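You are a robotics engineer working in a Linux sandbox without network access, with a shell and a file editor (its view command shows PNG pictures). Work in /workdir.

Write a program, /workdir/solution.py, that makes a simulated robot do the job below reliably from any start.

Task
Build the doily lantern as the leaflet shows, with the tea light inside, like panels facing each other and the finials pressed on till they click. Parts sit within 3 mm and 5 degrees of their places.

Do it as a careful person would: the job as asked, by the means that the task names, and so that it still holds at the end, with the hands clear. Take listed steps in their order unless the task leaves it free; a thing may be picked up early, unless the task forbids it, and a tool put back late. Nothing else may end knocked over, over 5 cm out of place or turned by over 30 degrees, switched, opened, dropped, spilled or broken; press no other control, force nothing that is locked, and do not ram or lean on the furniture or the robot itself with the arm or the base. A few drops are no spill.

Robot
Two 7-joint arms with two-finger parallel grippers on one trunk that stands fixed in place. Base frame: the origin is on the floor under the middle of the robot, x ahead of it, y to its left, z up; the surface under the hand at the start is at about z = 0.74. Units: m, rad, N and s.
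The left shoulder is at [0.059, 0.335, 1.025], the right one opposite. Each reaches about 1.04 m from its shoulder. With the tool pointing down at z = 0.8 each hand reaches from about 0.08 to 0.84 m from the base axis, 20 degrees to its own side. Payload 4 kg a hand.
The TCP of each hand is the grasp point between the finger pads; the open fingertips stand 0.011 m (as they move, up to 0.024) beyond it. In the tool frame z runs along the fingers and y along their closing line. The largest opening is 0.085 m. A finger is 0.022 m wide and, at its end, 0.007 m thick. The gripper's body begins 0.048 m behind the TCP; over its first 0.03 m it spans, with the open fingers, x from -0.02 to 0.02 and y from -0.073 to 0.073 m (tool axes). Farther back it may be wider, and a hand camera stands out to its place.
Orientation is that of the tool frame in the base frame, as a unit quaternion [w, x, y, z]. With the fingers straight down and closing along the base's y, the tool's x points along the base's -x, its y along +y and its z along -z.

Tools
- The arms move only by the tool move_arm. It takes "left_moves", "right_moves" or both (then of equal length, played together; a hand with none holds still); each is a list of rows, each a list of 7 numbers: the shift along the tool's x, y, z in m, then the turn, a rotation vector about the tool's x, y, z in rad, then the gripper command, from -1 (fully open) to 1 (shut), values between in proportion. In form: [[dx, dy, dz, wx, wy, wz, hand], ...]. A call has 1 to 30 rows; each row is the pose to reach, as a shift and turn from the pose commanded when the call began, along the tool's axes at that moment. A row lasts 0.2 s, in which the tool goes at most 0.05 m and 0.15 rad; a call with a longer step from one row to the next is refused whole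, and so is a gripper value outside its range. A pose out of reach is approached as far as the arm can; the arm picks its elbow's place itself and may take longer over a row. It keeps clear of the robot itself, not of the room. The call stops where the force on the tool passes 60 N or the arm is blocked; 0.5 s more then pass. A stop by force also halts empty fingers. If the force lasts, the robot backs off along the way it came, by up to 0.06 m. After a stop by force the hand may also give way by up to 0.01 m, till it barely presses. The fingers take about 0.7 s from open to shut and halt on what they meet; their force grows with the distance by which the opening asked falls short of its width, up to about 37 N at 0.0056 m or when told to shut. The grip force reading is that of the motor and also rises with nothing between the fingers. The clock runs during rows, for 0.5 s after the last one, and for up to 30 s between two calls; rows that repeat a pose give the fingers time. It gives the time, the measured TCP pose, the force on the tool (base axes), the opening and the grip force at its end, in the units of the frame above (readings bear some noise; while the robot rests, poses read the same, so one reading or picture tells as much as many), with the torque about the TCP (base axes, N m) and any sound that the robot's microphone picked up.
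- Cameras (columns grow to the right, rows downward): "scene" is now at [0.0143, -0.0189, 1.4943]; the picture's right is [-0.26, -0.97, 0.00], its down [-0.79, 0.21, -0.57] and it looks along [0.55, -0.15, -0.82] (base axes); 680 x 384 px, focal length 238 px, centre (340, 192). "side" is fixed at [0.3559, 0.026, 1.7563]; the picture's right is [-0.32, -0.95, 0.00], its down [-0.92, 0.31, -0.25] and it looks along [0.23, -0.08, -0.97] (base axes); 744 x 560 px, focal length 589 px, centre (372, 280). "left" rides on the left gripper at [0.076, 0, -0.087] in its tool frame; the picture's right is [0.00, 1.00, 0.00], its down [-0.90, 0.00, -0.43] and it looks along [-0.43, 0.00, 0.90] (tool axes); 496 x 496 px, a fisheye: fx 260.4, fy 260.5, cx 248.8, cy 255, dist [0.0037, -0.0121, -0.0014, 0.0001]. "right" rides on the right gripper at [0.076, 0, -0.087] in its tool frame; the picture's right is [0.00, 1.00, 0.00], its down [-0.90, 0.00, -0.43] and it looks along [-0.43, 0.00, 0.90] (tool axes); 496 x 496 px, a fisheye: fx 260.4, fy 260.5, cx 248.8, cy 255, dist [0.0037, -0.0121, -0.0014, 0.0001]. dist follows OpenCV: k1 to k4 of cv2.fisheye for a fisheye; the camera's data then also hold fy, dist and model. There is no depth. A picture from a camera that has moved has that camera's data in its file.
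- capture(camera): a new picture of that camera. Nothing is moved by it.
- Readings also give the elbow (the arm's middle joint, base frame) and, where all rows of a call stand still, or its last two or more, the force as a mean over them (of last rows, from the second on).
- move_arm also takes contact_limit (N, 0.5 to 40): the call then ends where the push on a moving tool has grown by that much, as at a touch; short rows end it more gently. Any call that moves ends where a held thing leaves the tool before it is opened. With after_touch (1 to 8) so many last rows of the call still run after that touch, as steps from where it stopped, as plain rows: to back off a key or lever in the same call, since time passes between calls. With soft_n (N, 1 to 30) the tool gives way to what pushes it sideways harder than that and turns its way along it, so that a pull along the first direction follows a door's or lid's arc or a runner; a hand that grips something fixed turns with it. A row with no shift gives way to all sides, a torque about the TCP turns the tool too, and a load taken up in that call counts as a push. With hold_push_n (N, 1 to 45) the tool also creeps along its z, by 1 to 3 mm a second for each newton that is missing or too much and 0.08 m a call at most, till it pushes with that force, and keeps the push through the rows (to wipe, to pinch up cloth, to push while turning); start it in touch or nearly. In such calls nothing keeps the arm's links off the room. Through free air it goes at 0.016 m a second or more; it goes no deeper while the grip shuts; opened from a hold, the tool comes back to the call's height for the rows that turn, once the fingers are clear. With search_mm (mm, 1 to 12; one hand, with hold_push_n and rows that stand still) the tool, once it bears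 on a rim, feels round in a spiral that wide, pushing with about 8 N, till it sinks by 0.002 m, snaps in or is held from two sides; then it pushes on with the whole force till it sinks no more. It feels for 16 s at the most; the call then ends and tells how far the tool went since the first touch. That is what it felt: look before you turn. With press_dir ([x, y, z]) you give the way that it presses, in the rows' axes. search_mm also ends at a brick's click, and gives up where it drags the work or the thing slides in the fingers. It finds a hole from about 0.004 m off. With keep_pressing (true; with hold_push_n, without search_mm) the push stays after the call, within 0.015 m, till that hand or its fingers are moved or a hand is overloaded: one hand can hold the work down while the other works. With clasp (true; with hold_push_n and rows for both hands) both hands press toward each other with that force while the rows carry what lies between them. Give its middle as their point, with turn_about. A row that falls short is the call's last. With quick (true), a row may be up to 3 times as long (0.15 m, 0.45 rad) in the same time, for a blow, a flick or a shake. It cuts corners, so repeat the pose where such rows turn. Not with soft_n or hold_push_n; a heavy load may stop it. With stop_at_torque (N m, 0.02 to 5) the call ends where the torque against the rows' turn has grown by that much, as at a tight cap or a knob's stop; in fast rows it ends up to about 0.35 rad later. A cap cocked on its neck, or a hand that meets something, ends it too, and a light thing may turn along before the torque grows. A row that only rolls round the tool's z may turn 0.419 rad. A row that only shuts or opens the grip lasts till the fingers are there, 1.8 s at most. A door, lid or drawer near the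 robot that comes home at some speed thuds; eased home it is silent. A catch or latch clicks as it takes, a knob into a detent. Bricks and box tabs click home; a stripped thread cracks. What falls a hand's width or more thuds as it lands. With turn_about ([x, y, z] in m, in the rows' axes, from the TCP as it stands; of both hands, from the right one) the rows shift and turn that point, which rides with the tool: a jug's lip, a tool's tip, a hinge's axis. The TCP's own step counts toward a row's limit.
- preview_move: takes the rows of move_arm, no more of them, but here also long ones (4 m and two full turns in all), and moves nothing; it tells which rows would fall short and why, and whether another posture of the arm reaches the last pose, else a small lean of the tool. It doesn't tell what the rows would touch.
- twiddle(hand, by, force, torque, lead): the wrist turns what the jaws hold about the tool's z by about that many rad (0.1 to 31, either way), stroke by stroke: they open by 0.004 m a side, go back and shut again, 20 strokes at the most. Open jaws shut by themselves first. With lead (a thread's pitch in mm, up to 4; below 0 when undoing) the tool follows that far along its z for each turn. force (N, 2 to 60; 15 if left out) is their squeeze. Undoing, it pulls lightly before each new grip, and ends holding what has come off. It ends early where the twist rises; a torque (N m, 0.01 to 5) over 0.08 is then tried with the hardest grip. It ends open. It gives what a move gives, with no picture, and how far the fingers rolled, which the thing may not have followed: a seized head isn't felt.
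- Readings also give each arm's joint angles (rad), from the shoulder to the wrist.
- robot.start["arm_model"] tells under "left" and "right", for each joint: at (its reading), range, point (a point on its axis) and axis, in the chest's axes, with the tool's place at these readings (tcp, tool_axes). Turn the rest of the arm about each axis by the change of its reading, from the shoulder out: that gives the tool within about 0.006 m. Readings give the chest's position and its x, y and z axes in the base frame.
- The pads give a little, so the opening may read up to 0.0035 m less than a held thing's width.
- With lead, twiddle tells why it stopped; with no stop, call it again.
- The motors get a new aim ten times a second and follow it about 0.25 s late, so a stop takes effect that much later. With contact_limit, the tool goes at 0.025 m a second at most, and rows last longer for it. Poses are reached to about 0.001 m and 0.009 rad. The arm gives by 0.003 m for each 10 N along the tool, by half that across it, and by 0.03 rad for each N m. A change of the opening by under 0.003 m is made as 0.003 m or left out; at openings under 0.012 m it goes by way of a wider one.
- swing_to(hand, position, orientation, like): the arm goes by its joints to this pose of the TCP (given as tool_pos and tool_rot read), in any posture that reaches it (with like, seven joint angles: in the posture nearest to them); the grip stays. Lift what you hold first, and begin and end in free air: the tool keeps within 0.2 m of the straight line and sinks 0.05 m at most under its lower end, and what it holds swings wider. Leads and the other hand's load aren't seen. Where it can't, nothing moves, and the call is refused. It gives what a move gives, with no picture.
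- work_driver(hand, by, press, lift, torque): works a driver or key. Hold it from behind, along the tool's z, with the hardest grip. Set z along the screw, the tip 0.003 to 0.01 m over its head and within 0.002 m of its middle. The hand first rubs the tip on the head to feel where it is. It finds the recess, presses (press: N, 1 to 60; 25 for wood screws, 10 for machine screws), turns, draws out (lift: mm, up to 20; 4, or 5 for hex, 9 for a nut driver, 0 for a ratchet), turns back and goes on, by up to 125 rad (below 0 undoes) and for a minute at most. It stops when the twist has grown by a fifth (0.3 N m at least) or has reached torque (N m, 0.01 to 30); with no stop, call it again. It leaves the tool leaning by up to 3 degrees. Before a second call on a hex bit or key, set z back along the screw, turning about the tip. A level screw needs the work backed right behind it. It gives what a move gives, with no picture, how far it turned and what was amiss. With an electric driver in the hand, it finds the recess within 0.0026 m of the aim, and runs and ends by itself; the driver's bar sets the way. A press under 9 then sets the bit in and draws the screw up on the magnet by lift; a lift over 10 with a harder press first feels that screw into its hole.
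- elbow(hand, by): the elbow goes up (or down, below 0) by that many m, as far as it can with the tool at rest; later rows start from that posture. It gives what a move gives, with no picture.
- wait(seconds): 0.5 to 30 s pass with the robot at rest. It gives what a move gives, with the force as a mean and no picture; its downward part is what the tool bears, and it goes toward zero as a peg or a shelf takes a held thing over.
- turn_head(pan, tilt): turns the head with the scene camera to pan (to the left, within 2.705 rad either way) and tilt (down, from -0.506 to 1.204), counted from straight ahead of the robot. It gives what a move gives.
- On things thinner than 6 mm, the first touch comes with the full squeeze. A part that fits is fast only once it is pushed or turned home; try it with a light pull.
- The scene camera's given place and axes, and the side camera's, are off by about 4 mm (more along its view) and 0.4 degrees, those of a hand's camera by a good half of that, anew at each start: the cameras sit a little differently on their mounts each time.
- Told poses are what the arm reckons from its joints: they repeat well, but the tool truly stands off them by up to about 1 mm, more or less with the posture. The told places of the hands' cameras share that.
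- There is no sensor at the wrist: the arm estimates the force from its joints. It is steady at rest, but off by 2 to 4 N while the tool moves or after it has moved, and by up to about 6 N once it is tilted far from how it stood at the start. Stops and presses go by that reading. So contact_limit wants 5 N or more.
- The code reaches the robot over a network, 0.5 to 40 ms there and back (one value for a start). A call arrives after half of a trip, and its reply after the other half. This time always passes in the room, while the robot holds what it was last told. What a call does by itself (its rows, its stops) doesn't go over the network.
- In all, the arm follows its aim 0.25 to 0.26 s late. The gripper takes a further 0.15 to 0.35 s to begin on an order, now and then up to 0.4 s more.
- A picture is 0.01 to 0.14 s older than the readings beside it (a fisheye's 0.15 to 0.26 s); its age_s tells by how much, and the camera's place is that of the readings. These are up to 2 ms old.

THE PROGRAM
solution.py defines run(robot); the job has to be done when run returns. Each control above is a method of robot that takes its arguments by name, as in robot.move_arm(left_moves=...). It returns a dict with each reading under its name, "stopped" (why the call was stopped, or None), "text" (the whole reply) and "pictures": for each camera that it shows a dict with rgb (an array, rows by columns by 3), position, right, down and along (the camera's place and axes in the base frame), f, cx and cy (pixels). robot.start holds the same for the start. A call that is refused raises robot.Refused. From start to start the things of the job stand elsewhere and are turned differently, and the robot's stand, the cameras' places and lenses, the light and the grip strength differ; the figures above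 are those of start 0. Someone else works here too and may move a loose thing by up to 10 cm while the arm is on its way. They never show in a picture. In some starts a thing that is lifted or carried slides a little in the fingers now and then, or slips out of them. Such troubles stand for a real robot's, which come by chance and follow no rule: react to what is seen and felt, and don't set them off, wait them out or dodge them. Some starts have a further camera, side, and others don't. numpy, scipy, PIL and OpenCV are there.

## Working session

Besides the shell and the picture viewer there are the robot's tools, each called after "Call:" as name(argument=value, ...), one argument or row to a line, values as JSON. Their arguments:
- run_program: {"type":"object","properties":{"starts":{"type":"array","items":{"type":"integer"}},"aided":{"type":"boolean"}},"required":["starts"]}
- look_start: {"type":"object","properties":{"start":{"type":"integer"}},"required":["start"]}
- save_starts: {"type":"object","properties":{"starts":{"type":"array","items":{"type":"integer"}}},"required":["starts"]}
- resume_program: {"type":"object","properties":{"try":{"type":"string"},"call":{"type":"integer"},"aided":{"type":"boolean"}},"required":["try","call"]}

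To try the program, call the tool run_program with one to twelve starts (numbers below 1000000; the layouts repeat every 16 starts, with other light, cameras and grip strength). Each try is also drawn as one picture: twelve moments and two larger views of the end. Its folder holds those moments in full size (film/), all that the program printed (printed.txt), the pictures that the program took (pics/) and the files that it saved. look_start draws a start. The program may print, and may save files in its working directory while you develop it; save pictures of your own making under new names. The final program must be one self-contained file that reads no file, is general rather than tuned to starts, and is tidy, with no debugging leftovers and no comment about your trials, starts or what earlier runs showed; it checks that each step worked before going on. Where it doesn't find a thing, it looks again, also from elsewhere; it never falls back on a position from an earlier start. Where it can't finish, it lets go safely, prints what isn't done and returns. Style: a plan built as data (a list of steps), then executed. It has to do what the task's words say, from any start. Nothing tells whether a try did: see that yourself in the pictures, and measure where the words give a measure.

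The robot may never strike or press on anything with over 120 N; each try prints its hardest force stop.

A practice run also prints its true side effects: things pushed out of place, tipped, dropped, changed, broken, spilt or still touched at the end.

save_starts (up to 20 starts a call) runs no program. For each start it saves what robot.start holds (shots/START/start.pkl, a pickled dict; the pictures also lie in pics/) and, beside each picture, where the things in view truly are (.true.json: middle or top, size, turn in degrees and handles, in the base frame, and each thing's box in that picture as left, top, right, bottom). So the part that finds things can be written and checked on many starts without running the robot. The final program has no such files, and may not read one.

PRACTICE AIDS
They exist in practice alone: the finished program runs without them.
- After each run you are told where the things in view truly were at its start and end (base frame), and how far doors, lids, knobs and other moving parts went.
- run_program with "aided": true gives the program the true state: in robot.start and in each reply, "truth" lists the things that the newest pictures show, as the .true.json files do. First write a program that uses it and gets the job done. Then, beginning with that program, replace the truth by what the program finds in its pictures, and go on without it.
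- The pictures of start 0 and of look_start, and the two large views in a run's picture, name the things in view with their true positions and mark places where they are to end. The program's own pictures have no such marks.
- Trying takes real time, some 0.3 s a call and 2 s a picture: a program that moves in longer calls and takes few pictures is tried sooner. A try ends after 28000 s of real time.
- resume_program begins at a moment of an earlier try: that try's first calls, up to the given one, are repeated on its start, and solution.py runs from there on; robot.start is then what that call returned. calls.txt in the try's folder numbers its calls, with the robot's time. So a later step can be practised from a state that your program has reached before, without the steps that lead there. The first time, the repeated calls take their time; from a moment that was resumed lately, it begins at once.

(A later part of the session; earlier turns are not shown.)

```bash
mkdir -p /workdir/dev; cd /workdir; cat > dev/lib0.py <<'EOF'
import numpy as np, cv2, pickle
from scipy.spatial.transform import Rotation as Rot
def q2R(q): return Rot.from_quat([q[1],q[2],q[3],q[0]]).as_matrix()
def R2q(R):
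    q=Rot.from_matrix(R).as_quat(); return [float(q[3]),float(q[0]),float(q[1]),float(q[2])]
def rv(v): return Rot.from_rotvec(v).as_matrix()
def rz(a): return rv([0,0,a])
def ry(a): return rv([0,a,0])
def rx(a): return rv([a,0,0])
DOWN=np.diag([-1.,1,-1])
CAM_P=np.array([0.076,0,-0.087]); CAM_A=np.array([-0.4313,0,0.9022])
class Arm:
    def __init__(s,robot,name):
        s.r=robot; s.n=name; s.g=-1; s.take(robot.start)
    def take(s,o):
        s.o=o; s.p=np.array(o[s.n+'_tool_pos']); s.R=q2R(o[s.n+'_tool_rot'])
    def go(s,p,R=None,g=None,step=0.045,rstep=0.14,**kw):
        p=np.array(p,float); R=s.R if R is None else R
        if g is not None: s.g=g
        for it in range(5):
            d=s.R.T@(p-s.p); w=Rot.from_matrix(s.R.T@R).as_rotvec()
            n=max(1,int(np.ceil(max(np.linalg.norm(d)/step,np.linalg.norm(w)/rstep))))
            rows=[[*map(float,d*k/n),*map(float,w*k/n),s.g] for k in range(1,min(n,30)+1)]
            o=s.r.move_arm(**{s.n+'_moves':rows},**kw); s.take(o)
            if o['stopped']: print('stopped',o['stopped'])
            if n<=30 or o['stopped']: break
        return o
    def look(s,target,dist,yaw,pitch,roll=0):
        """camera looks at target from dist; pitch = angle of view below horizontal"""
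        R=rz(yaw)@ry(pitch-np.radians(64.45))@DOWN
        a=R@CAM_A
        R=rv(a*roll)@R
        c=np.array(target)-a*dist
        return s.go(c-R@CAM_P,R)
def snap(robot,cam,name):
    o=robot.capture(camera=cam); p=o['pictures'][cam]
    cv2.imwrite(name+'.png',p['rgb'][:,:,::-1]); pickle.dump(p,open(name+'.pkl','wb')); return p
EOF
cat > dev/e1.py <<'EOF'
def run(robot):
    L=Arm(robot,'left'); R=Arm(robot,'right')
    o=R.go([0.5,-0.27,1.05],DOWN); print(o['text']); print(o.keys(), o['pictures'].keys())
    print([m for m in dir(robot) if not m.startswith('_')])
    r=np.radians
    R.look([0.88,-0.27,0.86],0.33,0,r(25)); snap(robot,'right','leaf0'); print(R.p)
    for i,(y,z) in enumerate([(-0.17,0.93),(-0.35,0.93),(-0.17,0.83),(-0.35,0.83)]):
        R.look([0.86+(z-0.83)*.3,y,z],0.24,0,r(25 if z>0.9 else 35)); snap(robot,'right','leaf%d'%(i+1)); print(R.p)
    R.go([0.55,-0.27,1.0],DOWN)
    R.look([0.626,-0.103,0.76],0.2,0,r(85)); snap(robot,'right','base')
    R.look([0.591,-0.419,0.76],0.2,0,r(85)); snap(robot,'right','roof')
    R.go([0.5,-0.27,0.9],DOWN)
    R.look([0.48,-0.257,0.748],0.15,0,r(70)); snap(robot,'right','fin')
    R.look([0.48,-0.257,0.748],0.15,r(-20),r(50)); snap(robot,'right','fin2')
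    R.go([0.5,-0.3,1.0],DOWN)
    L.look([0.677,0.14,0.88],0.17,0,r(85)); snap(robot,'left','posts')
    L.look([0.677,0.14,0.85],0.22,0,r(40)); snap(robot,'left','posts2')
    L.look([0.558,0.103,0.82],0.2,0,r(85)); snap(robot,'left','panels')
    L.look([0.558,0.103,0.82],0.24,r(-70),r(50)); snap(robot,'left','panels2')
EOF
cat dev/lib0.py dev/e1.py > solution.py
```

```text
(no output)
```

Call:
run_program(
  starts=[0],
  aided=true,
)

```text
start 0: the program ran to its end; ended at 34 s after 30 calls; force stops 0; side effects: none; picture: runs/002_start0/film.png
truly, at the start (base frame, m): lantern base middle [0.626, -0.103, 0.757], turned 41.0 degrees; lantern post middle [0.692, 0.212, 0.819], turned 79.0 degrees; lantern post middle [0.682, 0.165, 0.819], turned 79.0 degrees; lantern post middle [0.673, 0.117, 0.819], turned -11.0 degrees; lantern post middle [0.663, 0.07, 0.819], turned -101.0 degrees; tea light middle [0.368, -0.041, 0.758], turned 164.0 degrees; doily panel middle [0.564, 0.157, 0.799], turned -7.0 degrees; doily panel middle [0.555, 0.082, 0.799], turned -7.0 degrees; doily panel middle [0.56, 0.119, 0.799], turned -7.0 degrees; doily panel middle [0.55, 0.044, 0.799], turned -7.0 degrees; lantern roof middle [0.591, -0.419, 0.764], turned -133.0 degrees; brass finial middle [0.64, -0.275, 0.748], turned -36.0 degrees; brass finial middle [0.48, -0.257, 0.748], turned 160.0 degrees; brass finial middle [0.472, -0.056, 0.748], turned -75.0 degrees; brass finial middle [0.724, -0.247, 0.748], turned 25.0 degrees; panel rack middle [0.558, 0.103, 0.749], turned -97.0 degrees
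truly, at the end (base frame, m): lantern base middle [0.626, -0.103, 0.757], turned 41.0 degrees; lantern post middle [0.692, 0.212, 0.819], turned 79.0 degrees; lantern post middle [0.682, 0.165, 0.819], turned 79.0 degrees; lantern post middle [0.673, 0.117, 0.819], turned -11.0 degrees; lantern post middle [0.663, 0.07, 0.819], turned -101.0 degrees; tea light middle [0.368, -0.041, 0.758], turned 164.0 degrees; doily panel middle [0.564, 0.157, 0.799], turned -7.0 degrees; doily panel middle [0.555, 0.082, 0.799], turned -7.0 degrees; doily panel middle [0.56, 0.119, 0.799], turned -7.0 degrees; doily panel middle [0.55, 0.044, 0.799], turned -7.0 degrees; lantern roof middle [0.591, -0.419, 0.764], turned -133.0 degrees; brass finial middle [0.64, -0.275, 0.748], turned -36.0 degrees; brass finial middle [0.48, -0.257, 0.748], turned 160.0 degrees; brass finial middle [0.472, -0.056, 0.748], turned -75.0 degrees; brass finial middle [0.724, -0.247, 0.748], turned 25.0 degrees; panel rack middle [0.558, 0.103, 0.749], turned -97.0 degrees
time_s: 1.0
left_tool_pos: [0.431, 0.1597, 1.0798]
left_tool_rot: [0.0, 0.0, 1.0, 0.0]
left_ft_force: [-0.1, 0.4, 0.0]
left_ft_torque: [-0.03, -0.01, 0.01]
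left_width: 0.0851
left_grasp_force: 0.2
left_joint angles: [-0.283, 0.401, -1.059, 1.457, 0.351, 1.485, 2.368]
left_elbow: [0.211, 0.383, 1.414]
right_tool_pos: [0.4997, -0.2708, 1.0501]
right_tool_rot: [0.001, 0.0, 1.0, 0.003]
right_ft_force: [-2.7, 0.2, -0.7]
right_ft_torque: [-0.05, -0.29, -0.06]
right_width: 0.0851
right_grasp_force: 0.0
right_joint angles: [-0.579, 0.614, -1.264, 1.422, 0.579, 1.515, 2.485]
right_elbow: [0.2529, -0.468, 1.372]
right joints allow a turn about the tool's z of: [6.109, -1.047]
chest position: [0.0002, -0.0, 1.0248]
chest axes: [[1.0, 0.0, 0.0], [0.0, 1.0, 0.0], [0.0, 0.0, 1.0]]
head pan, tilt: [-0.264, 0.96]
dict_keys(['stopped', 'text', 'time_s', 'left_tool_pos', 'left_tool_rot', 'left_ft_force', 'left_ft_torque', 'left_width', 'left_grasp_force', 'left_joint angles', 'left_elbow', 'right_tool_pos', 'right_tool_rot', 'right_ft_force', 'right_ft_torque', 'right_width', 'right_grasp_force', 'right_joint angles', 'right_elbow', "right joints allow a turn about the tool's z of", 'chest position', 'chest axes', 'head pan, tilt', 'truth', 'pictures']) dict_keys([])
['Refused', 'start']
[ 0.6945 -0.2699  0.9799]
[ 0.7866 -0.1696  1.0119]
[ 0.7865 -0.3504  1.0126]
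[ 0.7736 -0.1703  0.9295]
[ 0.7722 -0.3483  0.929 ]
```

```bash
cd /workdir; ls -R runs/002_start0 | head -80; cat runs/002_start0/calls.txt | head; cat > dev/mont.py <<'EOF'
import sys,cv2,numpy as np
out=sys.argv[1]; cols=int(sys.argv[2]); sc=float(sys.argv[3]); fs=sys.argv[4:]
ims=[]
for f in fs:
    crop=None
    if '@' in f: f,c=f.split('@'); crop=list(map(int,c.split(',')))
    im=cv2.imread(f)
    if crop: im=im[crop[1]:crop[3],crop[0]:crop[2]]
    ims.append(cv2.resize(im,None,fx=sc,fy=sc,interpolation=cv2.INTER_CUBIC if sc>1 else cv2.INTER_AREA))
h=max(i.shape[0] for i in ims); w=max(i.shape[1] for i in ims)
rows=(len(ims)+cols-1)//cols
M=np.zeros((rows*h,cols*w,3),np.uint8)
for k,i in enumerate(ims): M[k//cols*h:k//cols*h+i.shape[0],k%cols*w:k%cols*w+i.shape[1]]=i
cv2.imwrite(out,M)
EOF
cd runs/002_start0; python3 ../../dev/mont.py /tmp/m.png 2 1.5 leaf1.png leaf2.png leaf3.png leaf4.png
```

```text
runs/002_start0:
base.pkl
base.png
calls.txt
film
film.png
fin.pkl
fin.png
fin2.pkl
fin2.png
leaf0.pkl
leaf0.png
leaf1.pkl
leaf1.png
leaf2.pkl
leaf2.png
leaf3.pkl
leaf3.png
leaf4.pkl
leaf4.png
panels.pkl
panels.png
panels2.pkl
panels2.png
pics
posts.pkl
posts.png
posts2.pkl
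posts2.png
printed.txt
roof.pkl
roof.png
solution.py

runs/002_start0/film:
00_0s.png
01_6s.png
02_6s.png
03_12s.png
04_12s.png
05_19s.png
06_19s.png
07_24s.png
08_24s.png
09_31s.png
10_31s.png
11_34s.png

runs/002_start0/pics:
000_left.json
000_left.png
000_right.json
000_right.png
000_scene.json
000_scene.png
000_side.json
000_side.png
003_right.json
003_right.png
005_right.json
005_right.png
008_right.json
008_right.png
010_right.json
010_right.png
012_right.json
012_right.png
016_right.json
016_right.png
018_right.json
018_right.png
022_right.json
022_right.png
024_right.json
024_right.png
028_left.json
028_left.png
030_left.json
030_left.png
033_left.json
1 1.0 s move_arm
2 2.7 s move_arm
3 2.8 s capture
4 4.1 s move_arm
5 4.1 s capture
6 5.7 s move_arm
7 5.7 s capture
8 7.3 s move_arm
9 7.3 s capture
10 9.4 s move_arm
```

View /tmp/m.png

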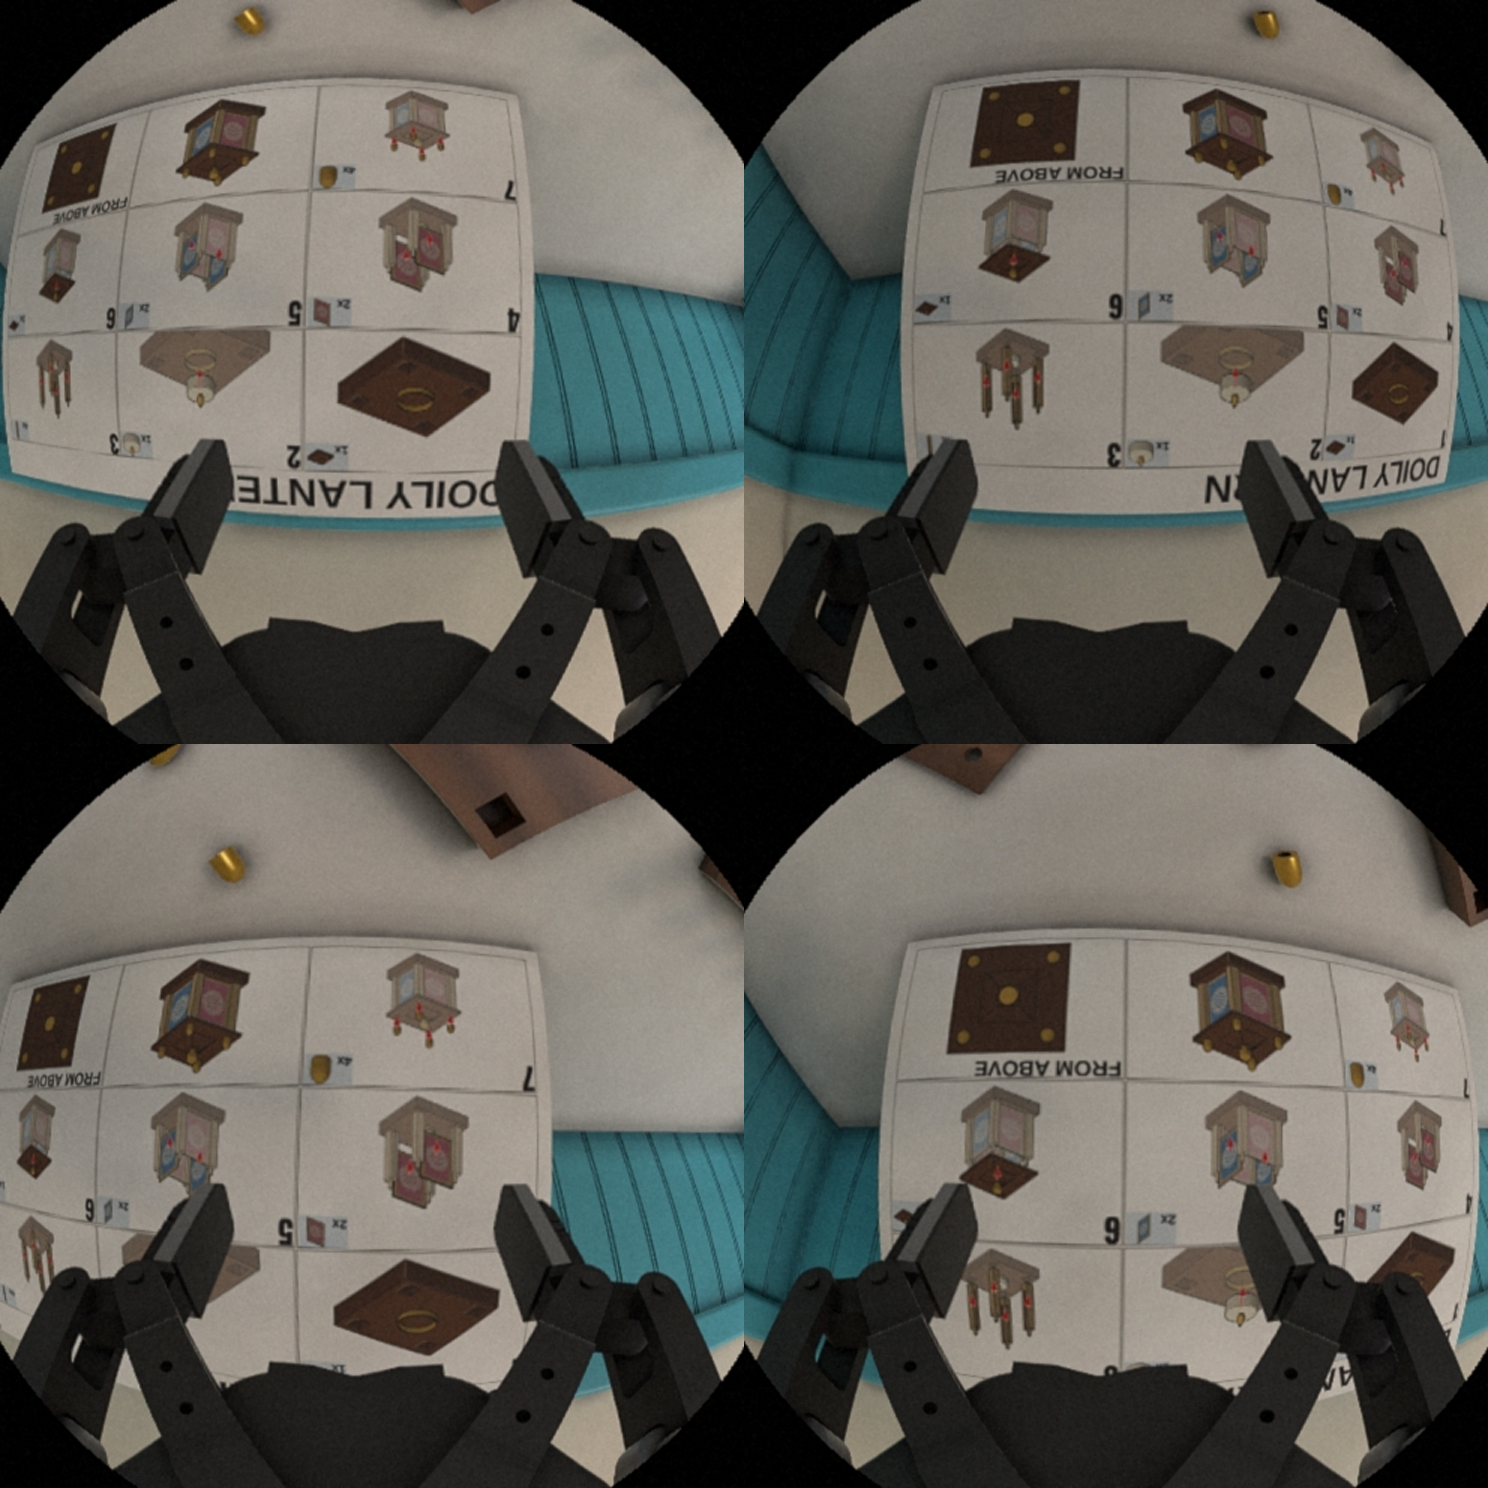

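```bash
cd /workdir/runs/002_start0; python3 ../../dev/mont.py /tmp/m.png 2 2.4 base.png@100,100,400,400 roof.png@100,100,400,400 posts.png@100,100,400,400 posts2.png@100,100,400,400;  python3 ../../dev/mont.py /tmp/m2.png 2 2.4 panels.png@100,100,400,400 panels2.png@100,100,400,400 fin.png@100,100,400,400 fin2.png@100,100,400,400
```

```text
(no output)
```

View /tmp/m.png

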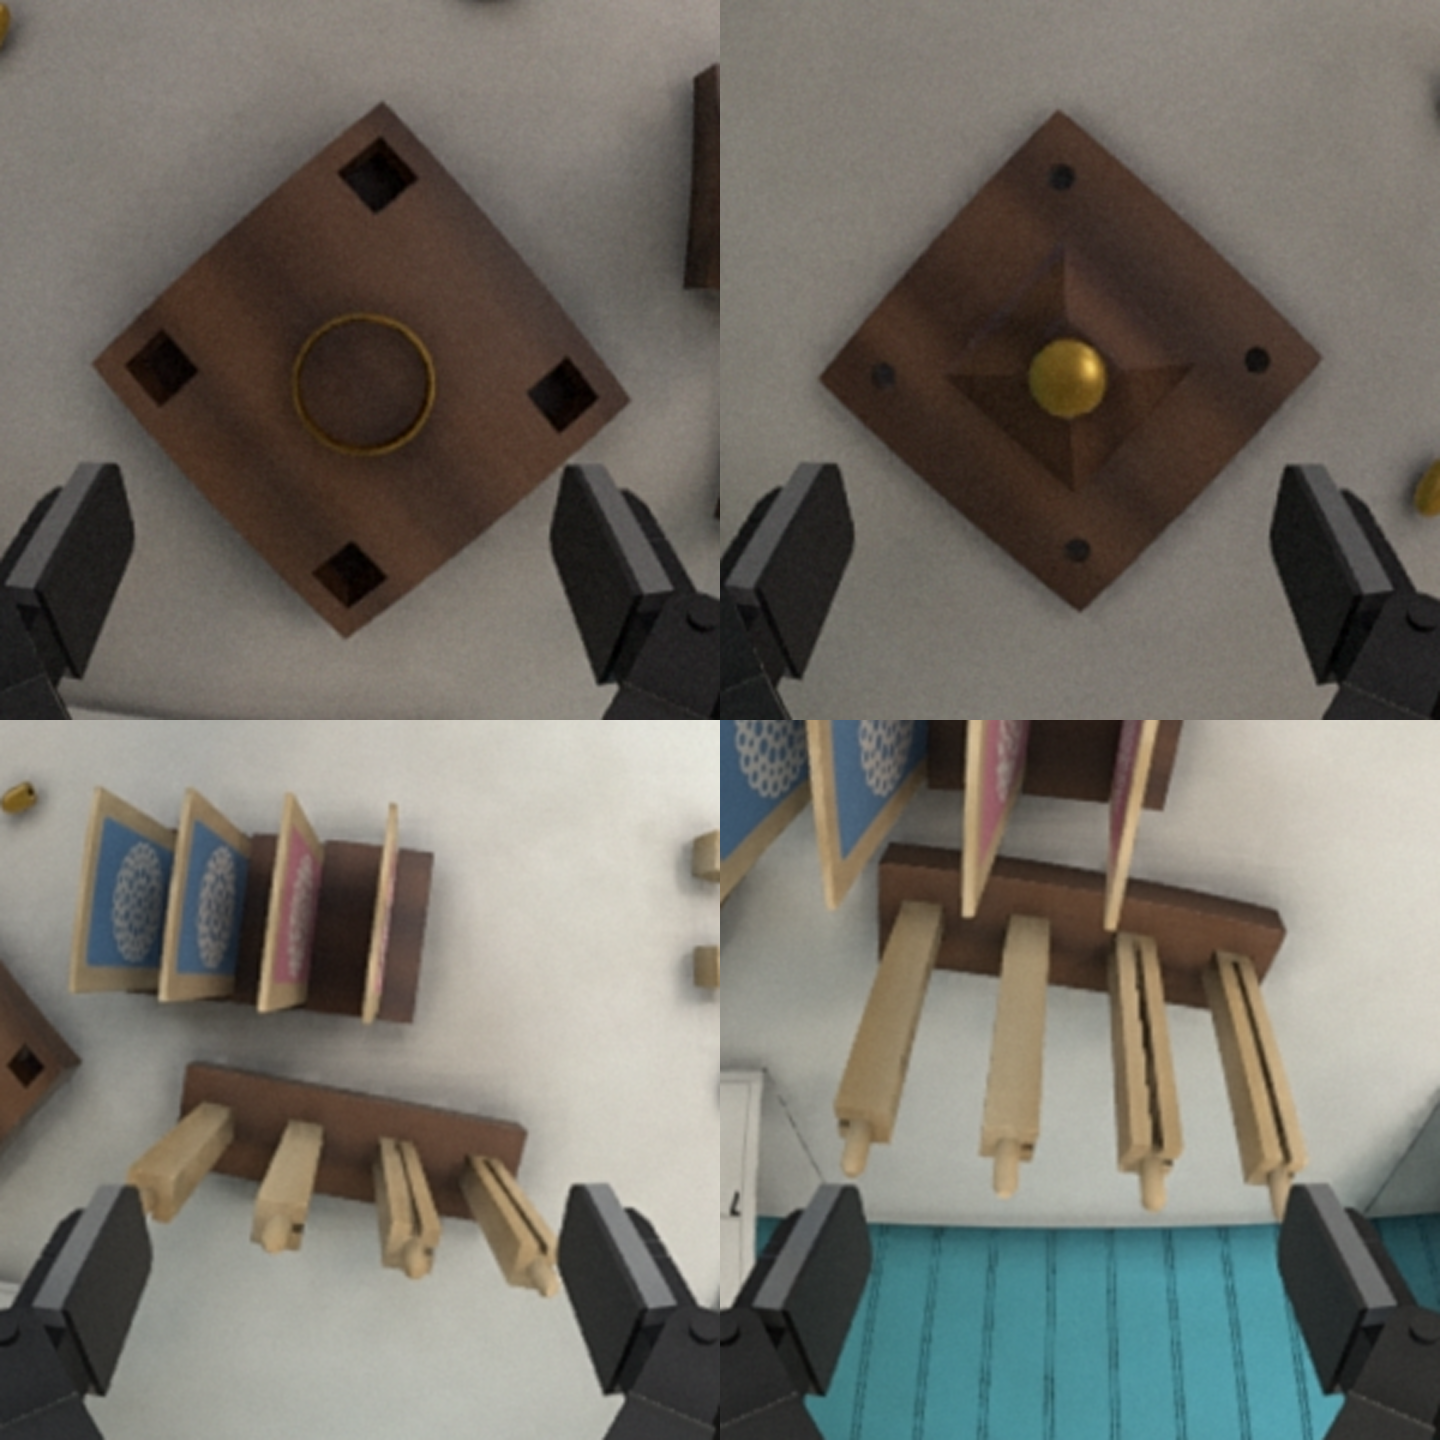

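View /tmp/m2.png

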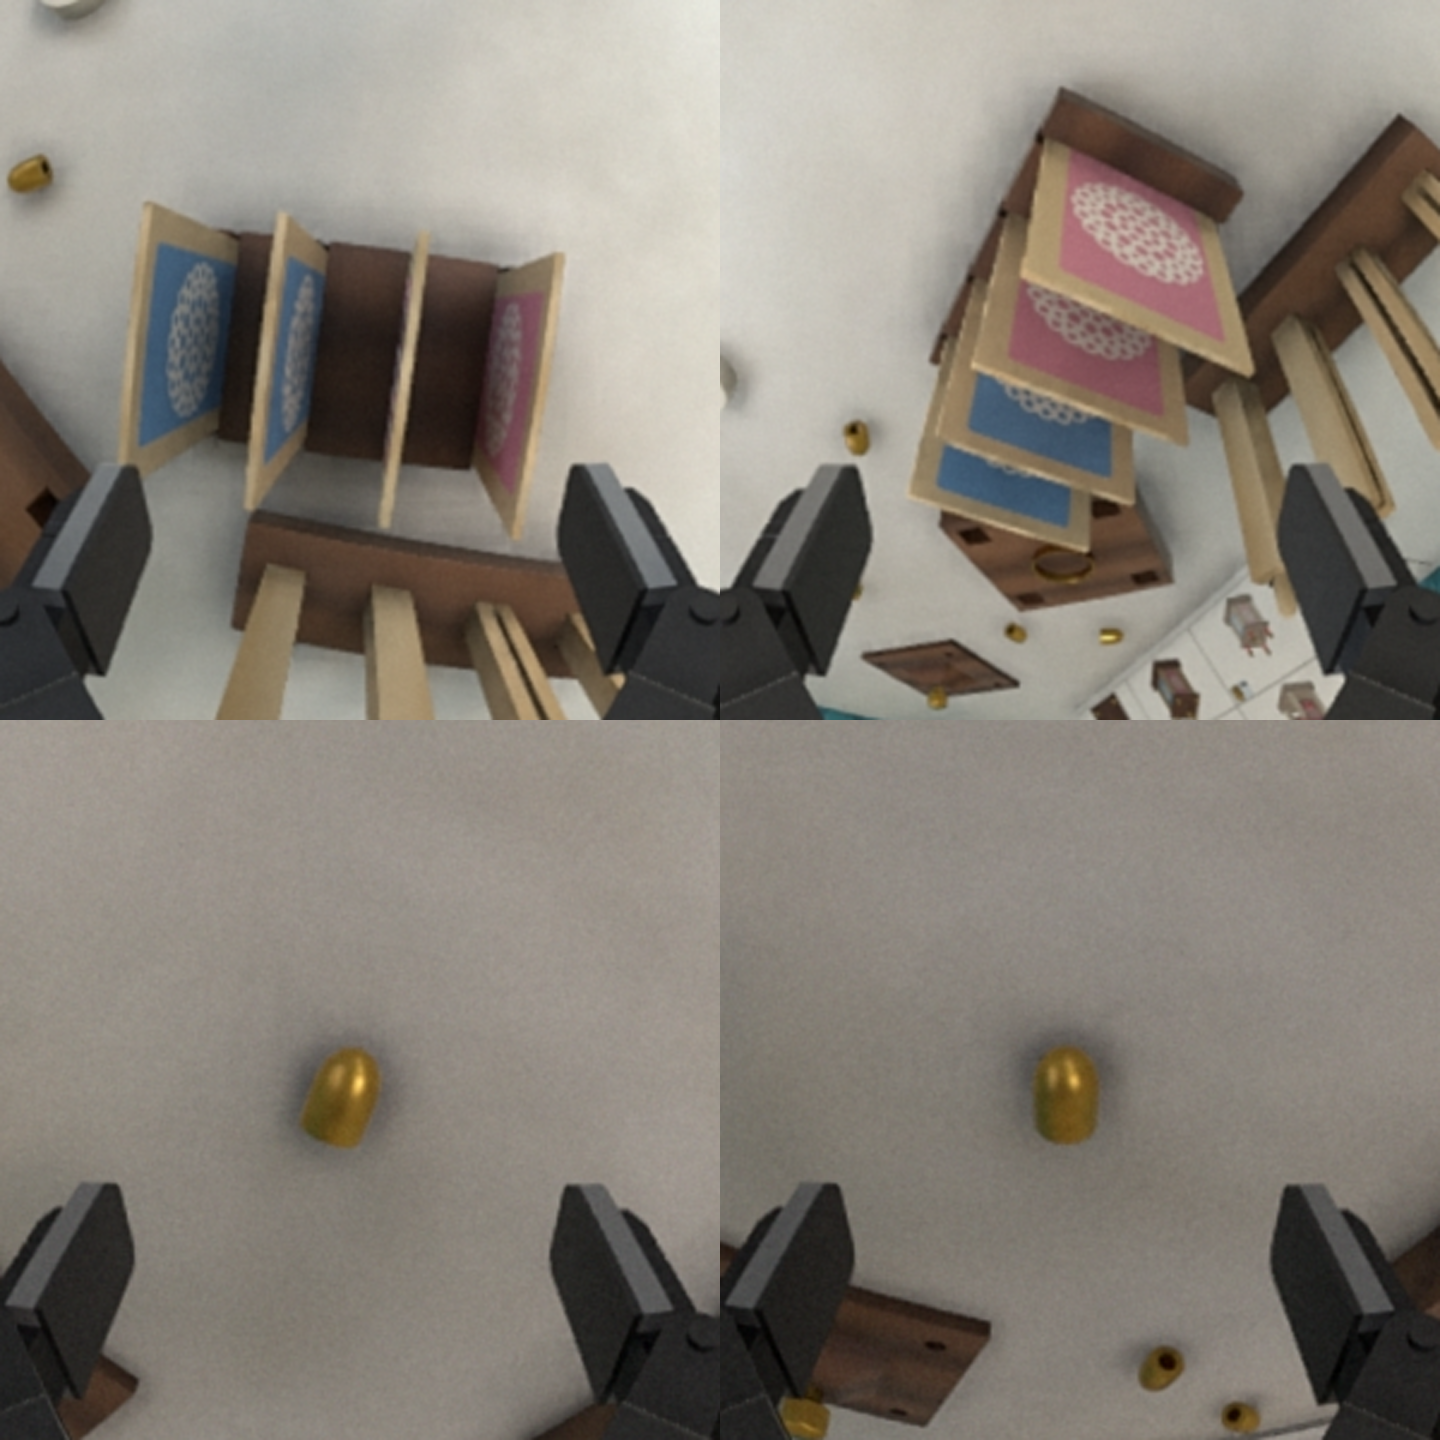

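```bash
cd /workdir
python3 - <<'EOF'
import pickle,numpy as np,sys,cv2
sys.path.insert(0,'dev')
from lib0 import *
np.set_printoptions(precision=4,suppress=True,linewidth=200)
ims=[]
for i in range(16):
    d=pickle.load(open(f'shots/{i}/start.pkl','rb'))
    for h in ['left','right']:
        p=d['pictures'][h]; R=q2R(d[h+'_tool_rot']); t=np.array(d[h+'_tool_pos'])
        if i<6: print(i,h,R.T@(p['position']-t),R.T@p['along'],R.T@p['right'],p['f'],p['fy'],p['cx'],p['cy'],p['dist'])
    s=d['pictures']['scene']
    if i<6: print('   scene',s['position'],s['f'],s['rgb'].shape, np.array(d['arm_model']['left']['point'])[:2].ravel(), d['left_joint angles'],d['right_joint angles'])
    ims.append(d['pictures']['left']['rgb'][:,:,::-1])
M=np.vstack([np.hstack([cv2.resize(x,None,fx=.7,fy=.7,interpolation=cv2.INTER_AREA) for x in ims[4*k:4*k+4]]) for k in range(4)])
cv2.imwrite('/tmp/m.png',M)
EOF
```

```text
0 left [ 0.0753  0.0004 -0.0877] [-0.4313  0.0008  0.9022] [ 0.001   1.     -0.0004] 260.4 260.5 248.8 255.0 [ 0.0037 -0.0121 -0.0014  0.0001]
0 right [ 0.0755 -0.0005 -0.087 ] [-0.4316  0.0003  0.9021] [-0.0003  1.     -0.0004] 260.4 260.5 248.8 255.0 [ 0.0037 -0.0121 -0.0014  0.0001]
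   scene [ 0.0143 -0.0189  1.4943] 237.8 (384, 680, 3) [ 0.06    0.33   -0.1284  0.0585  0.3352  0.    ] [-0.281, 0.403, -1.059, 1.456, 0.351, 1.485, 2.368] [-0.637, 0.599, -1.281, 1.599, 0.581, 1.381, 2.433]
1 left [ 0.0755 -0.     -0.0878] [-0.4292 -0.0014  0.9032] [-0.0012  1.      0.001 ] 260.4 260.5 248.8 255.0 [ 0.0037 -0.0121 -0.0014  0.0001]
1 right [ 0.0761 -0.0001 -0.087 ] [-0.4288 -0.0009  0.9034] [-0.0001  1.      0.001 ] 260.4 260.5 248.8 255.0 [ 0.0037 -0.0121 -0.0014  0.0001]
   scene [ 0.0167 -0.0253  1.4998] 265.9 (384, 680, 3) [ 0.06    0.33   -0.1284  0.0577  0.3348  0.    ] [-0.452, 0.375, -0.848, 1.518, 0.283, 1.377, 2.724] [-0.002, 0.586, -0.696, 1.307, 0.368, 1.375, 2.461]
2 left [ 0.0755 -0.0001 -0.0879] [-0.43   -0.0002  0.9028] [0.0013 1.     0.0008] 260.4 260.5 248.8 255.0 [ 0.0037 -0.0121 -0.0014  0.0001]
2 right [ 0.0763 -0.0006 -0.087 ] [-0.431  -0.0001  0.9024] [0.0007 1.     0.0004] 260.4 260.5 248.8 255.0 [ 0.0037 -0.0121 -0.0014  0.0001]
   scene [0.0199 0.005  1.4986] 255.5 (384, 680, 3) [ 0.06    0.33   -0.1284  0.0592  0.3353  0.    ] [-0.145, 0.347, -0.442, 1.574, 0.154, 1.253, 2.819] [0.072, 0.578, -0.621, 1.232, 0.326, 1.428, 2.482]
3 left [ 0.0761 -0.0002 -0.088 ] [-0.4309 -0.0001  0.9024] [0.0003 1.     0.0003] 260.4 260.5 248.8 255.0 [ 0.0037 -0.0121 -0.0014  0.0001]
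3 right [ 0.0761  0.0004 -0.0871] [-0.4304 -0.0007  0.9027] [-0.0009  1.      0.0003] 260.4 260.5 248.8 255.0 [ 0.0037 -0.0121 -0.0014  0.0001]
   scene [0.0223 0.0002 1.5016] 310.5 (384, 680, 3) [ 0.06    0.33   -0.1284  0.0595  0.3353  0.    ] [-0.101, 0.478, -0.675, 1.326, 0.295, 1.435, 2.587] [-0.415, 0.546, -1.119, 1.379, 0.489, 1.51, 2.471]
4 left [ 0.0756  0.0001 -0.0877] [-0.4313 -0.0018  0.9022] [-0.0013  1.      0.0014] 260.4 260.5 248.8 255.0 [ 0.0037 -0.0121 -0.0014  0.0001]
4 right [ 0.0764 -0.0001 -0.0869] [-0.4317 -0.0017  0.902 ] [-0.      1.      0.0019] 260.4 260.5 248.8 255.0 [ 0.0037 -0.0121 -0.0014  0.0001]
   scene [ 0.018  -0.0026  1.496 ] 290.8 (384, 680, 3) [ 0.06    0.33   -0.1284  0.0584  0.3351  0.    ] [-0.297, 0.518, -0.89, 1.471, 0.407, 1.344, 2.522] [-0.019, 0.552, -0.648, 1.365, 0.332, 1.333, 2.512]
5 left [ 0.0756  0.0003 -0.0878] [-0.4311  0.0003  0.9023] [-0.0004  1.     -0.0006] 260.4 260.5 248.8 255.0 [ 0.0037 -0.0121 -0.0014  0.0001]
5 right [ 0.0749  0.     -0.0872] [-0.4303  0.0008  0.9027] [-0.0006  1.     -0.0013] 260.4 260.5 248.8 255.0 [ 0.0037 -0.0121 -0.0014  0.0001]
   scene [0.0177 0.0095 1.4962] 268.3 (384, 680, 3) [ 0.06    0.33   -0.1284  0.0624  0.3348  0.    ] [0.452, 0.354, 0.757, 1.538, -0.246, 1.349, -2.812] [0.698, 0.278, -0.058, 1.4, 0.016, 1.466, 2.386]
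```

View /tmp/m.png

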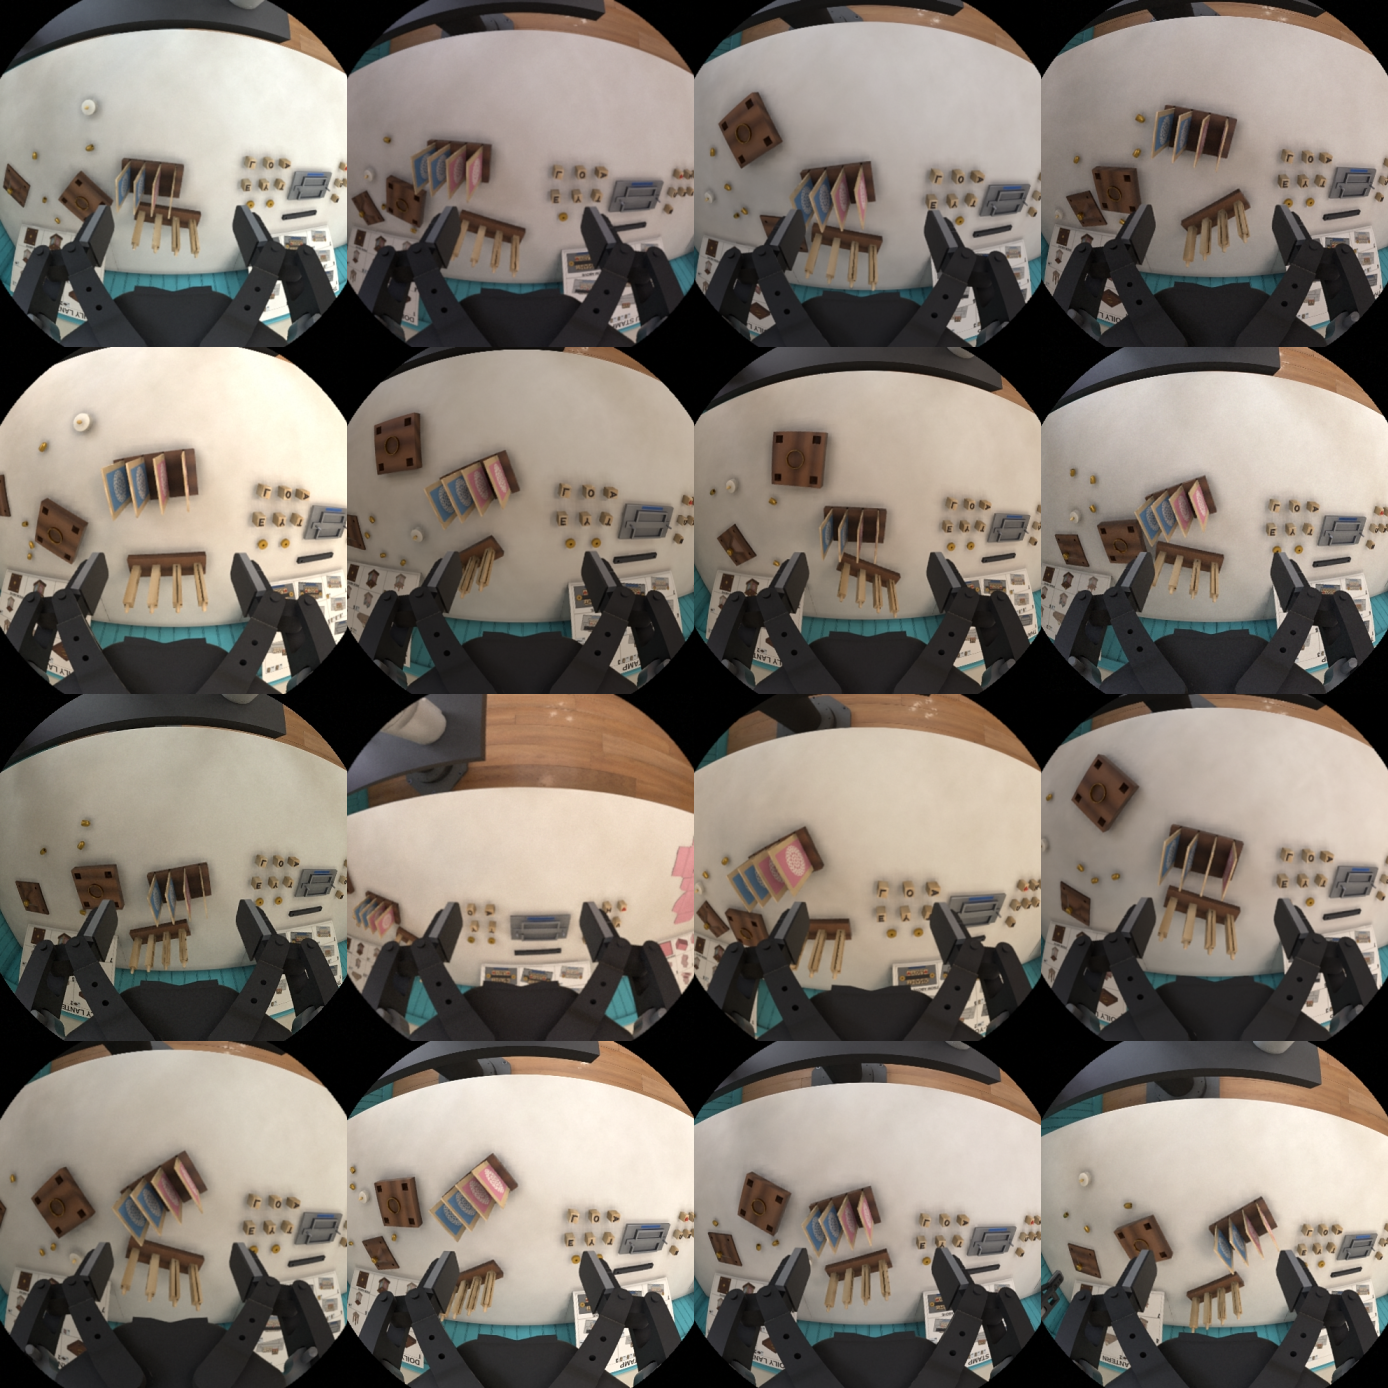

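```bash
cd /workdir; cat >> dev/lib0.py <<'EOF'
LOG=[]
def shot(robot,cam,name):
    o=robot.capture(camera=cam); p=dict(o['pictures'][cam]); p['name']=name; p['cam']=cam
    p['reading']={k:v for k,v in o.items() if k not in('pictures','text')}
    pickle.dump(p,open(name+'.pkl','wb')); cv2.imwrite(name+'.png',p['rgb'][:,:,::-1]); return p
def hold(a,g=None,n=2):
    if g is not None: a.g=g
    o=a.r.move_arm(**{a.n+'_moves':[[0,0,0,0,0,0,a.g]]*n}); a.take(o); return o
def G(w): return float(np.clip(1-2*w/0.085,-1,1))
def brief(o,h): return '%s t=%.1f p=%s F=%s T=%s w=%.4f gf=%.1f %s'%(h,o['time_s'],o[h+'_tool_pos'],o[h+'_ft_force'],o[h+'_ft_torque'],o[h+'_width'],o[h+'_grasp_force'],o['stopped'])
EOF
cat > dev/e2.py <<'EOF'
def run(robot):
    L=Arm(robot,'left'); R=Arm(robot,'right'); r=np.radians
    def tour(a,name,target,views):
        for i,(d,yaw,pitch) in enumerate(views):
            o=a.look(target,d,r(yaw),r(pitch)); o=hold(a); shot(robot,a.n,'%s%d'%(name,i))
            print(name,i,a.p,o[a.n+'_joint angles'])
    L.go([0.45,0.35,1.05],DOWN)
    tour(R,'base',[0.626,-0.103,0.765],[(.2,0,85),(.2,50,85),(.21,50,55),(.21,0,50),(.21,-50,60),(.2,-90,85),(.2,-170,80),(.3,-60,75),(.3,20,65)])
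    tour(R,'roof',[0.591,-0.419,0.755],[(.2,0,85),(.21,40,55),(.21,0,45),(.21,-50,50),(.2,-90,85)])
    R.go([0.45,-0.27,0.95],DOWN)
    tour(R,'fin',[0.48,-0.257,0.748],[(.165,0,70),(.165,40,60),(.165,-60,60),(.165,-110,65),(.165,-190,60)])
    R.go([0.45,-0.2,0.95],rz(r(-90))@DOWN)
    R.go([0.4,-0.1,0.95],DOWN)
    tour(R,'tea',[0.368,-0.041,0.76],[(.18,0,85),(.18,50,65),(.19,50,45),(.18,-30,70)])
    R.go([0.4,-0.35,1.05],DOWN)
    tour(L,'post',[0.677,0.14,0.85],[(.22,0,80),(.24,-10,55),(.24,-10,35),(.24,-55,45),(.24,-100,45),(.23,-140,65),(.22,-100,85),(.24,25,55)])
    tour(L,'panel',[0.558,0.103,0.82],[(.25,0,85),(.26,-10,55),(.26,-55,55),(.26,-100,55),(.26,25,60)])
    # the gripper, seen by the other hand
    L.go([0.45,0.15,1.05],DOWN); L.go([0.45,0.1,1.0],DOWN)
    R.look([0.45,0.1,1.07],0.33,r(90),r(20)); hold(R); shot(robot,'right','gripside')
    L.go([0.45,0.1,1.0],rz(r(-90))@DOWN)
    for w in (0.085,0.05,0.03,0.012,0):
        o=hold(L,G(w),5); print(w,brief(o,'left')); shot(robot,'right','grip%d'%(w*1000)); shot(robot,'left','own%d'%(w*1000))
    # tracking of small steps
    for d in (0.0003,0.0003,0.0003,0.0003,-0.0003,-0.0003,-0.0003,-0.0003,0.002,-0.002):
        o=robot.move_arm(left_moves=[[d,0,0,0,0,0,1]]); print(d,brief(o,'left'),o['left_tool_rot'])
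    print(o['text'])
EOF
cat dev/lib0.py dev/e2.py > solution.py
```

```text
(no output)
```

Call:
run_program(
  starts=[0],
)

```text
start 0: the program ran to its end; ended at 152 s after 144 calls; force stops 0; side effects: none; picture: runs/003_start0/film.png
truly, at the start (base frame, m): lantern base middle [0.626, -0.103, 0.757], turned 41.0 degrees; lantern post middle [0.692, 0.212, 0.819], turned 79.0 degrees; lantern post middle [0.682, 0.165, 0.819], turned 79.0 degrees; lantern post middle [0.673, 0.117, 0.819], turned -11.0 degrees; lantern post middle [0.663, 0.07, 0.819], turned -101.0 degrees; tea light middle [0.368, -0.041, 0.758], turned 164.0 degrees; doily panel middle [0.564, 0.157, 0.799], turned -7.0 degrees; doily panel middle [0.555, 0.082, 0.799], turned -7.0 degrees; doily panel middle [0.56, 0.119, 0.799], turned -7.0 degrees; doily panel middle [0.55, 0.044, 0.799], turned -7.0 degrees; lantern roof middle [0.591, -0.419, 0.764], turned -133.0 degrees; brass finial middle [0.64, -0.275, 0.748], turned -36.0 degrees; brass finial middle [0.48, -0.257, 0.748], turned 160.0 degrees; brass finial middle [0.472, -0.056, 0.748], turned -75.0 degrees; brass finial middle [0.724, -0.247, 0.748], turned 25.0 degrees; panel rack middle [0.558, 0.103, 0.749], turned -97.0 degrees
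truly, at the end (base frame, m): lantern base middle [0.626, -0.103, 0.757], turned 41.0 degrees; lantern post middle [0.692, 0.212, 0.819], turned 79.0 degrees; lantern post middle [0.682, 0.165, 0.819], turned 79.0 degrees; lantern post middle [0.673, 0.117, 0.819], turned -11.0 degrees; lantern post middle [0.663, 0.07, 0.819], turned -101.0 degrees; tea light middle [0.368, -0.041, 0.758], turned 164.0 degrees; doily panel middle [0.564, 0.157, 0.799], turned -7.0 degrees; doily panel middle [0.555, 0.082, 0.799], turned -7.0 degrees; doily panel middle [0.56, 0.119, 0.799], turned -7.0 degrees; doily panel middle [0.55, 0.044, 0.799], turned -7.0 degrees; lantern roof middle [0.591, -0.419, 0.764], turned -133.0 degrees; brass finial middle [0.64, -0.275, 0.748], turned -36.0 degrees; brass finial middle [0.48, -0.257, 0.748], turned 160.0 degrees; brass finial middle [0.472, -0.056, 0.748], turned -75.0 degrees; brass finial middle [0.724, -0.247, 0.748], turned 25.0 degrees; panel rack middle [0.558, 0.103, 0.749], turned -97.0 degrees
, 0.14] w=0.0304 gf=0.1 None
0.012 left t=141.9 p=[0.4499, 0.1008, 1.0001] F=[-2.1, -1.0, 0.9] T=[0.27, -0.34, 0.13] w=0.0125 gf=0.0 None
0 left t=144.0 p=[0.4499, 0.1008, 1.0001] F=[-2.1, -1.0, 0.9] T=[0.26, -0.34, 0.14] w=0.0000 gf=26.9 None
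0.0003 left t=144.8 p=[0.4499, 0.1008, 1.0001] F=[-2.1, -1.0, 0.9] T=[0.26, -0.34, 0.13] w=0.0000 gf=27.4 None [0.001, 0.684, 0.73, 0.003]
0.0003 left t=145.5 p=[0.4499, 0.1008, 1.0001] F=[-2.2, -1.0, 0.9] T=[0.27, -0.34, 0.14] w=0.0000 gf=27.1 None [0.001, 0.684, 0.73, 0.003]
0.0003 left t=146.3 p=[0.4501, 0.1017, 1.0003] F=[-1.8, -0.4, 1.1] T=[0.18, -0.36, 0.15] w=0.0000 gf=27.2 None [0.002, 0.684, 0.729, 0.003]
0.0003 left t=147.0 p=[0.4501, 0.1016, 1.0002] F=[-1.8, -0.4, 1.1] T=[0.17, -0.35, 0.15] w=0.0000 gf=27.6 None [0.001, 0.684, 0.729, 0.003]
-0.0003 left t=147.7 p=[0.4501, 0.1016, 1.0002] F=[-1.8, -0.4, 1.1] T=[0.18, -0.36, 0.16] w=0.0000 gf=26.9 None [0.001, 0.684, 0.729, 0.003]
-0.0003 left t=148.5 p=[0.45, 0.1006, 1.0001] F=[-1.3, -0.1, 1.4] T=[0.13, -0.22, 0.15] w=0.0000 gf=27.2 None [0.001, 0.684, 0.729, 0.003]
-0.0003 left t=149.2 p=[0.45, 0.1007, 1.0003] F=[-1.2, -0.1, 1.5] T=[0.14, -0.21, 0.15] w=0.0000 gf=26.4 None [0.002, 0.684, 0.73, 0.003]
-0.0003 left t=149.9 p=[0.45, 0.1007, 1.0002] F=[-1.3, -0.2, 1.4] T=[0.14, -0.22, 0.15] w=0.0000 gf=27.3 None [0.001, 0.684, 0.73, 0.003]
0.002 left t=150.8 p=[0.4496, 0.1023, 1.0002] F=[-1.5, -0.6, 1.1] T=[0.19, -0.36, 0.1] w=0.0000 gf=27.3 None [0.002, 0.684, 0.73, 0.003]
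-0.002 left t=151.6 p=[0.4502, 0.1, 1.0] F=[-1.1, -1.1, 0.6] T=[0.24, -0.1, 0.08] w=0.0000 gf=26.6 None [0.001, 0.684, 0.73, 0.003]
time_s: 151.6
left_tool_pos: [0.4502, 0.1, 1.0]
left_tool_rot: [0.001, 0.684, 0.73, 0.003]
left_ft_force: [-1.1, -1.1, 0.6]
left_ft_torque: [0.24, -0.1, 0.08]
left_width: 0.0
left_grasp_force: 26.6
left_joint angles: [-0.079, 1.257, -2.053, 1.511, 1.255, 2.049, 3.061]
left_elbow: [0.456, 0.376, 1.1601]
right_tool_pos: [0.4497, -0.0976, 1.1728]
right_tool_rot: [0.267, -0.65, 0.661, 0.264]
right_ft_force: [-0.5, 0.3, -0.2]
right_ft_torque: [0.03, 0.04, -0.05]
right_width: 0.0851
right_grasp_force: 0.1
right_joint angles: [-0.14, 1.407, -2.834, 1.52, 1.365, 2.053, 3.063]
right_elbow: [0.4681, -0.406, 1.095]
left joints allow a turn about the tool's z of: [0.0, -6.283]
chest position: [0.0002, -0.0, 1.0248]
chest axes: [[1.0, 0.0, 0.0], [0.0, 1.0, 0.0], [0.0, 0.0, 1.0]]
head pan, tilt: [-0.264, 0.96]
hardest press of base, trunk or arm so far: 81 N
stops so far: 3
```

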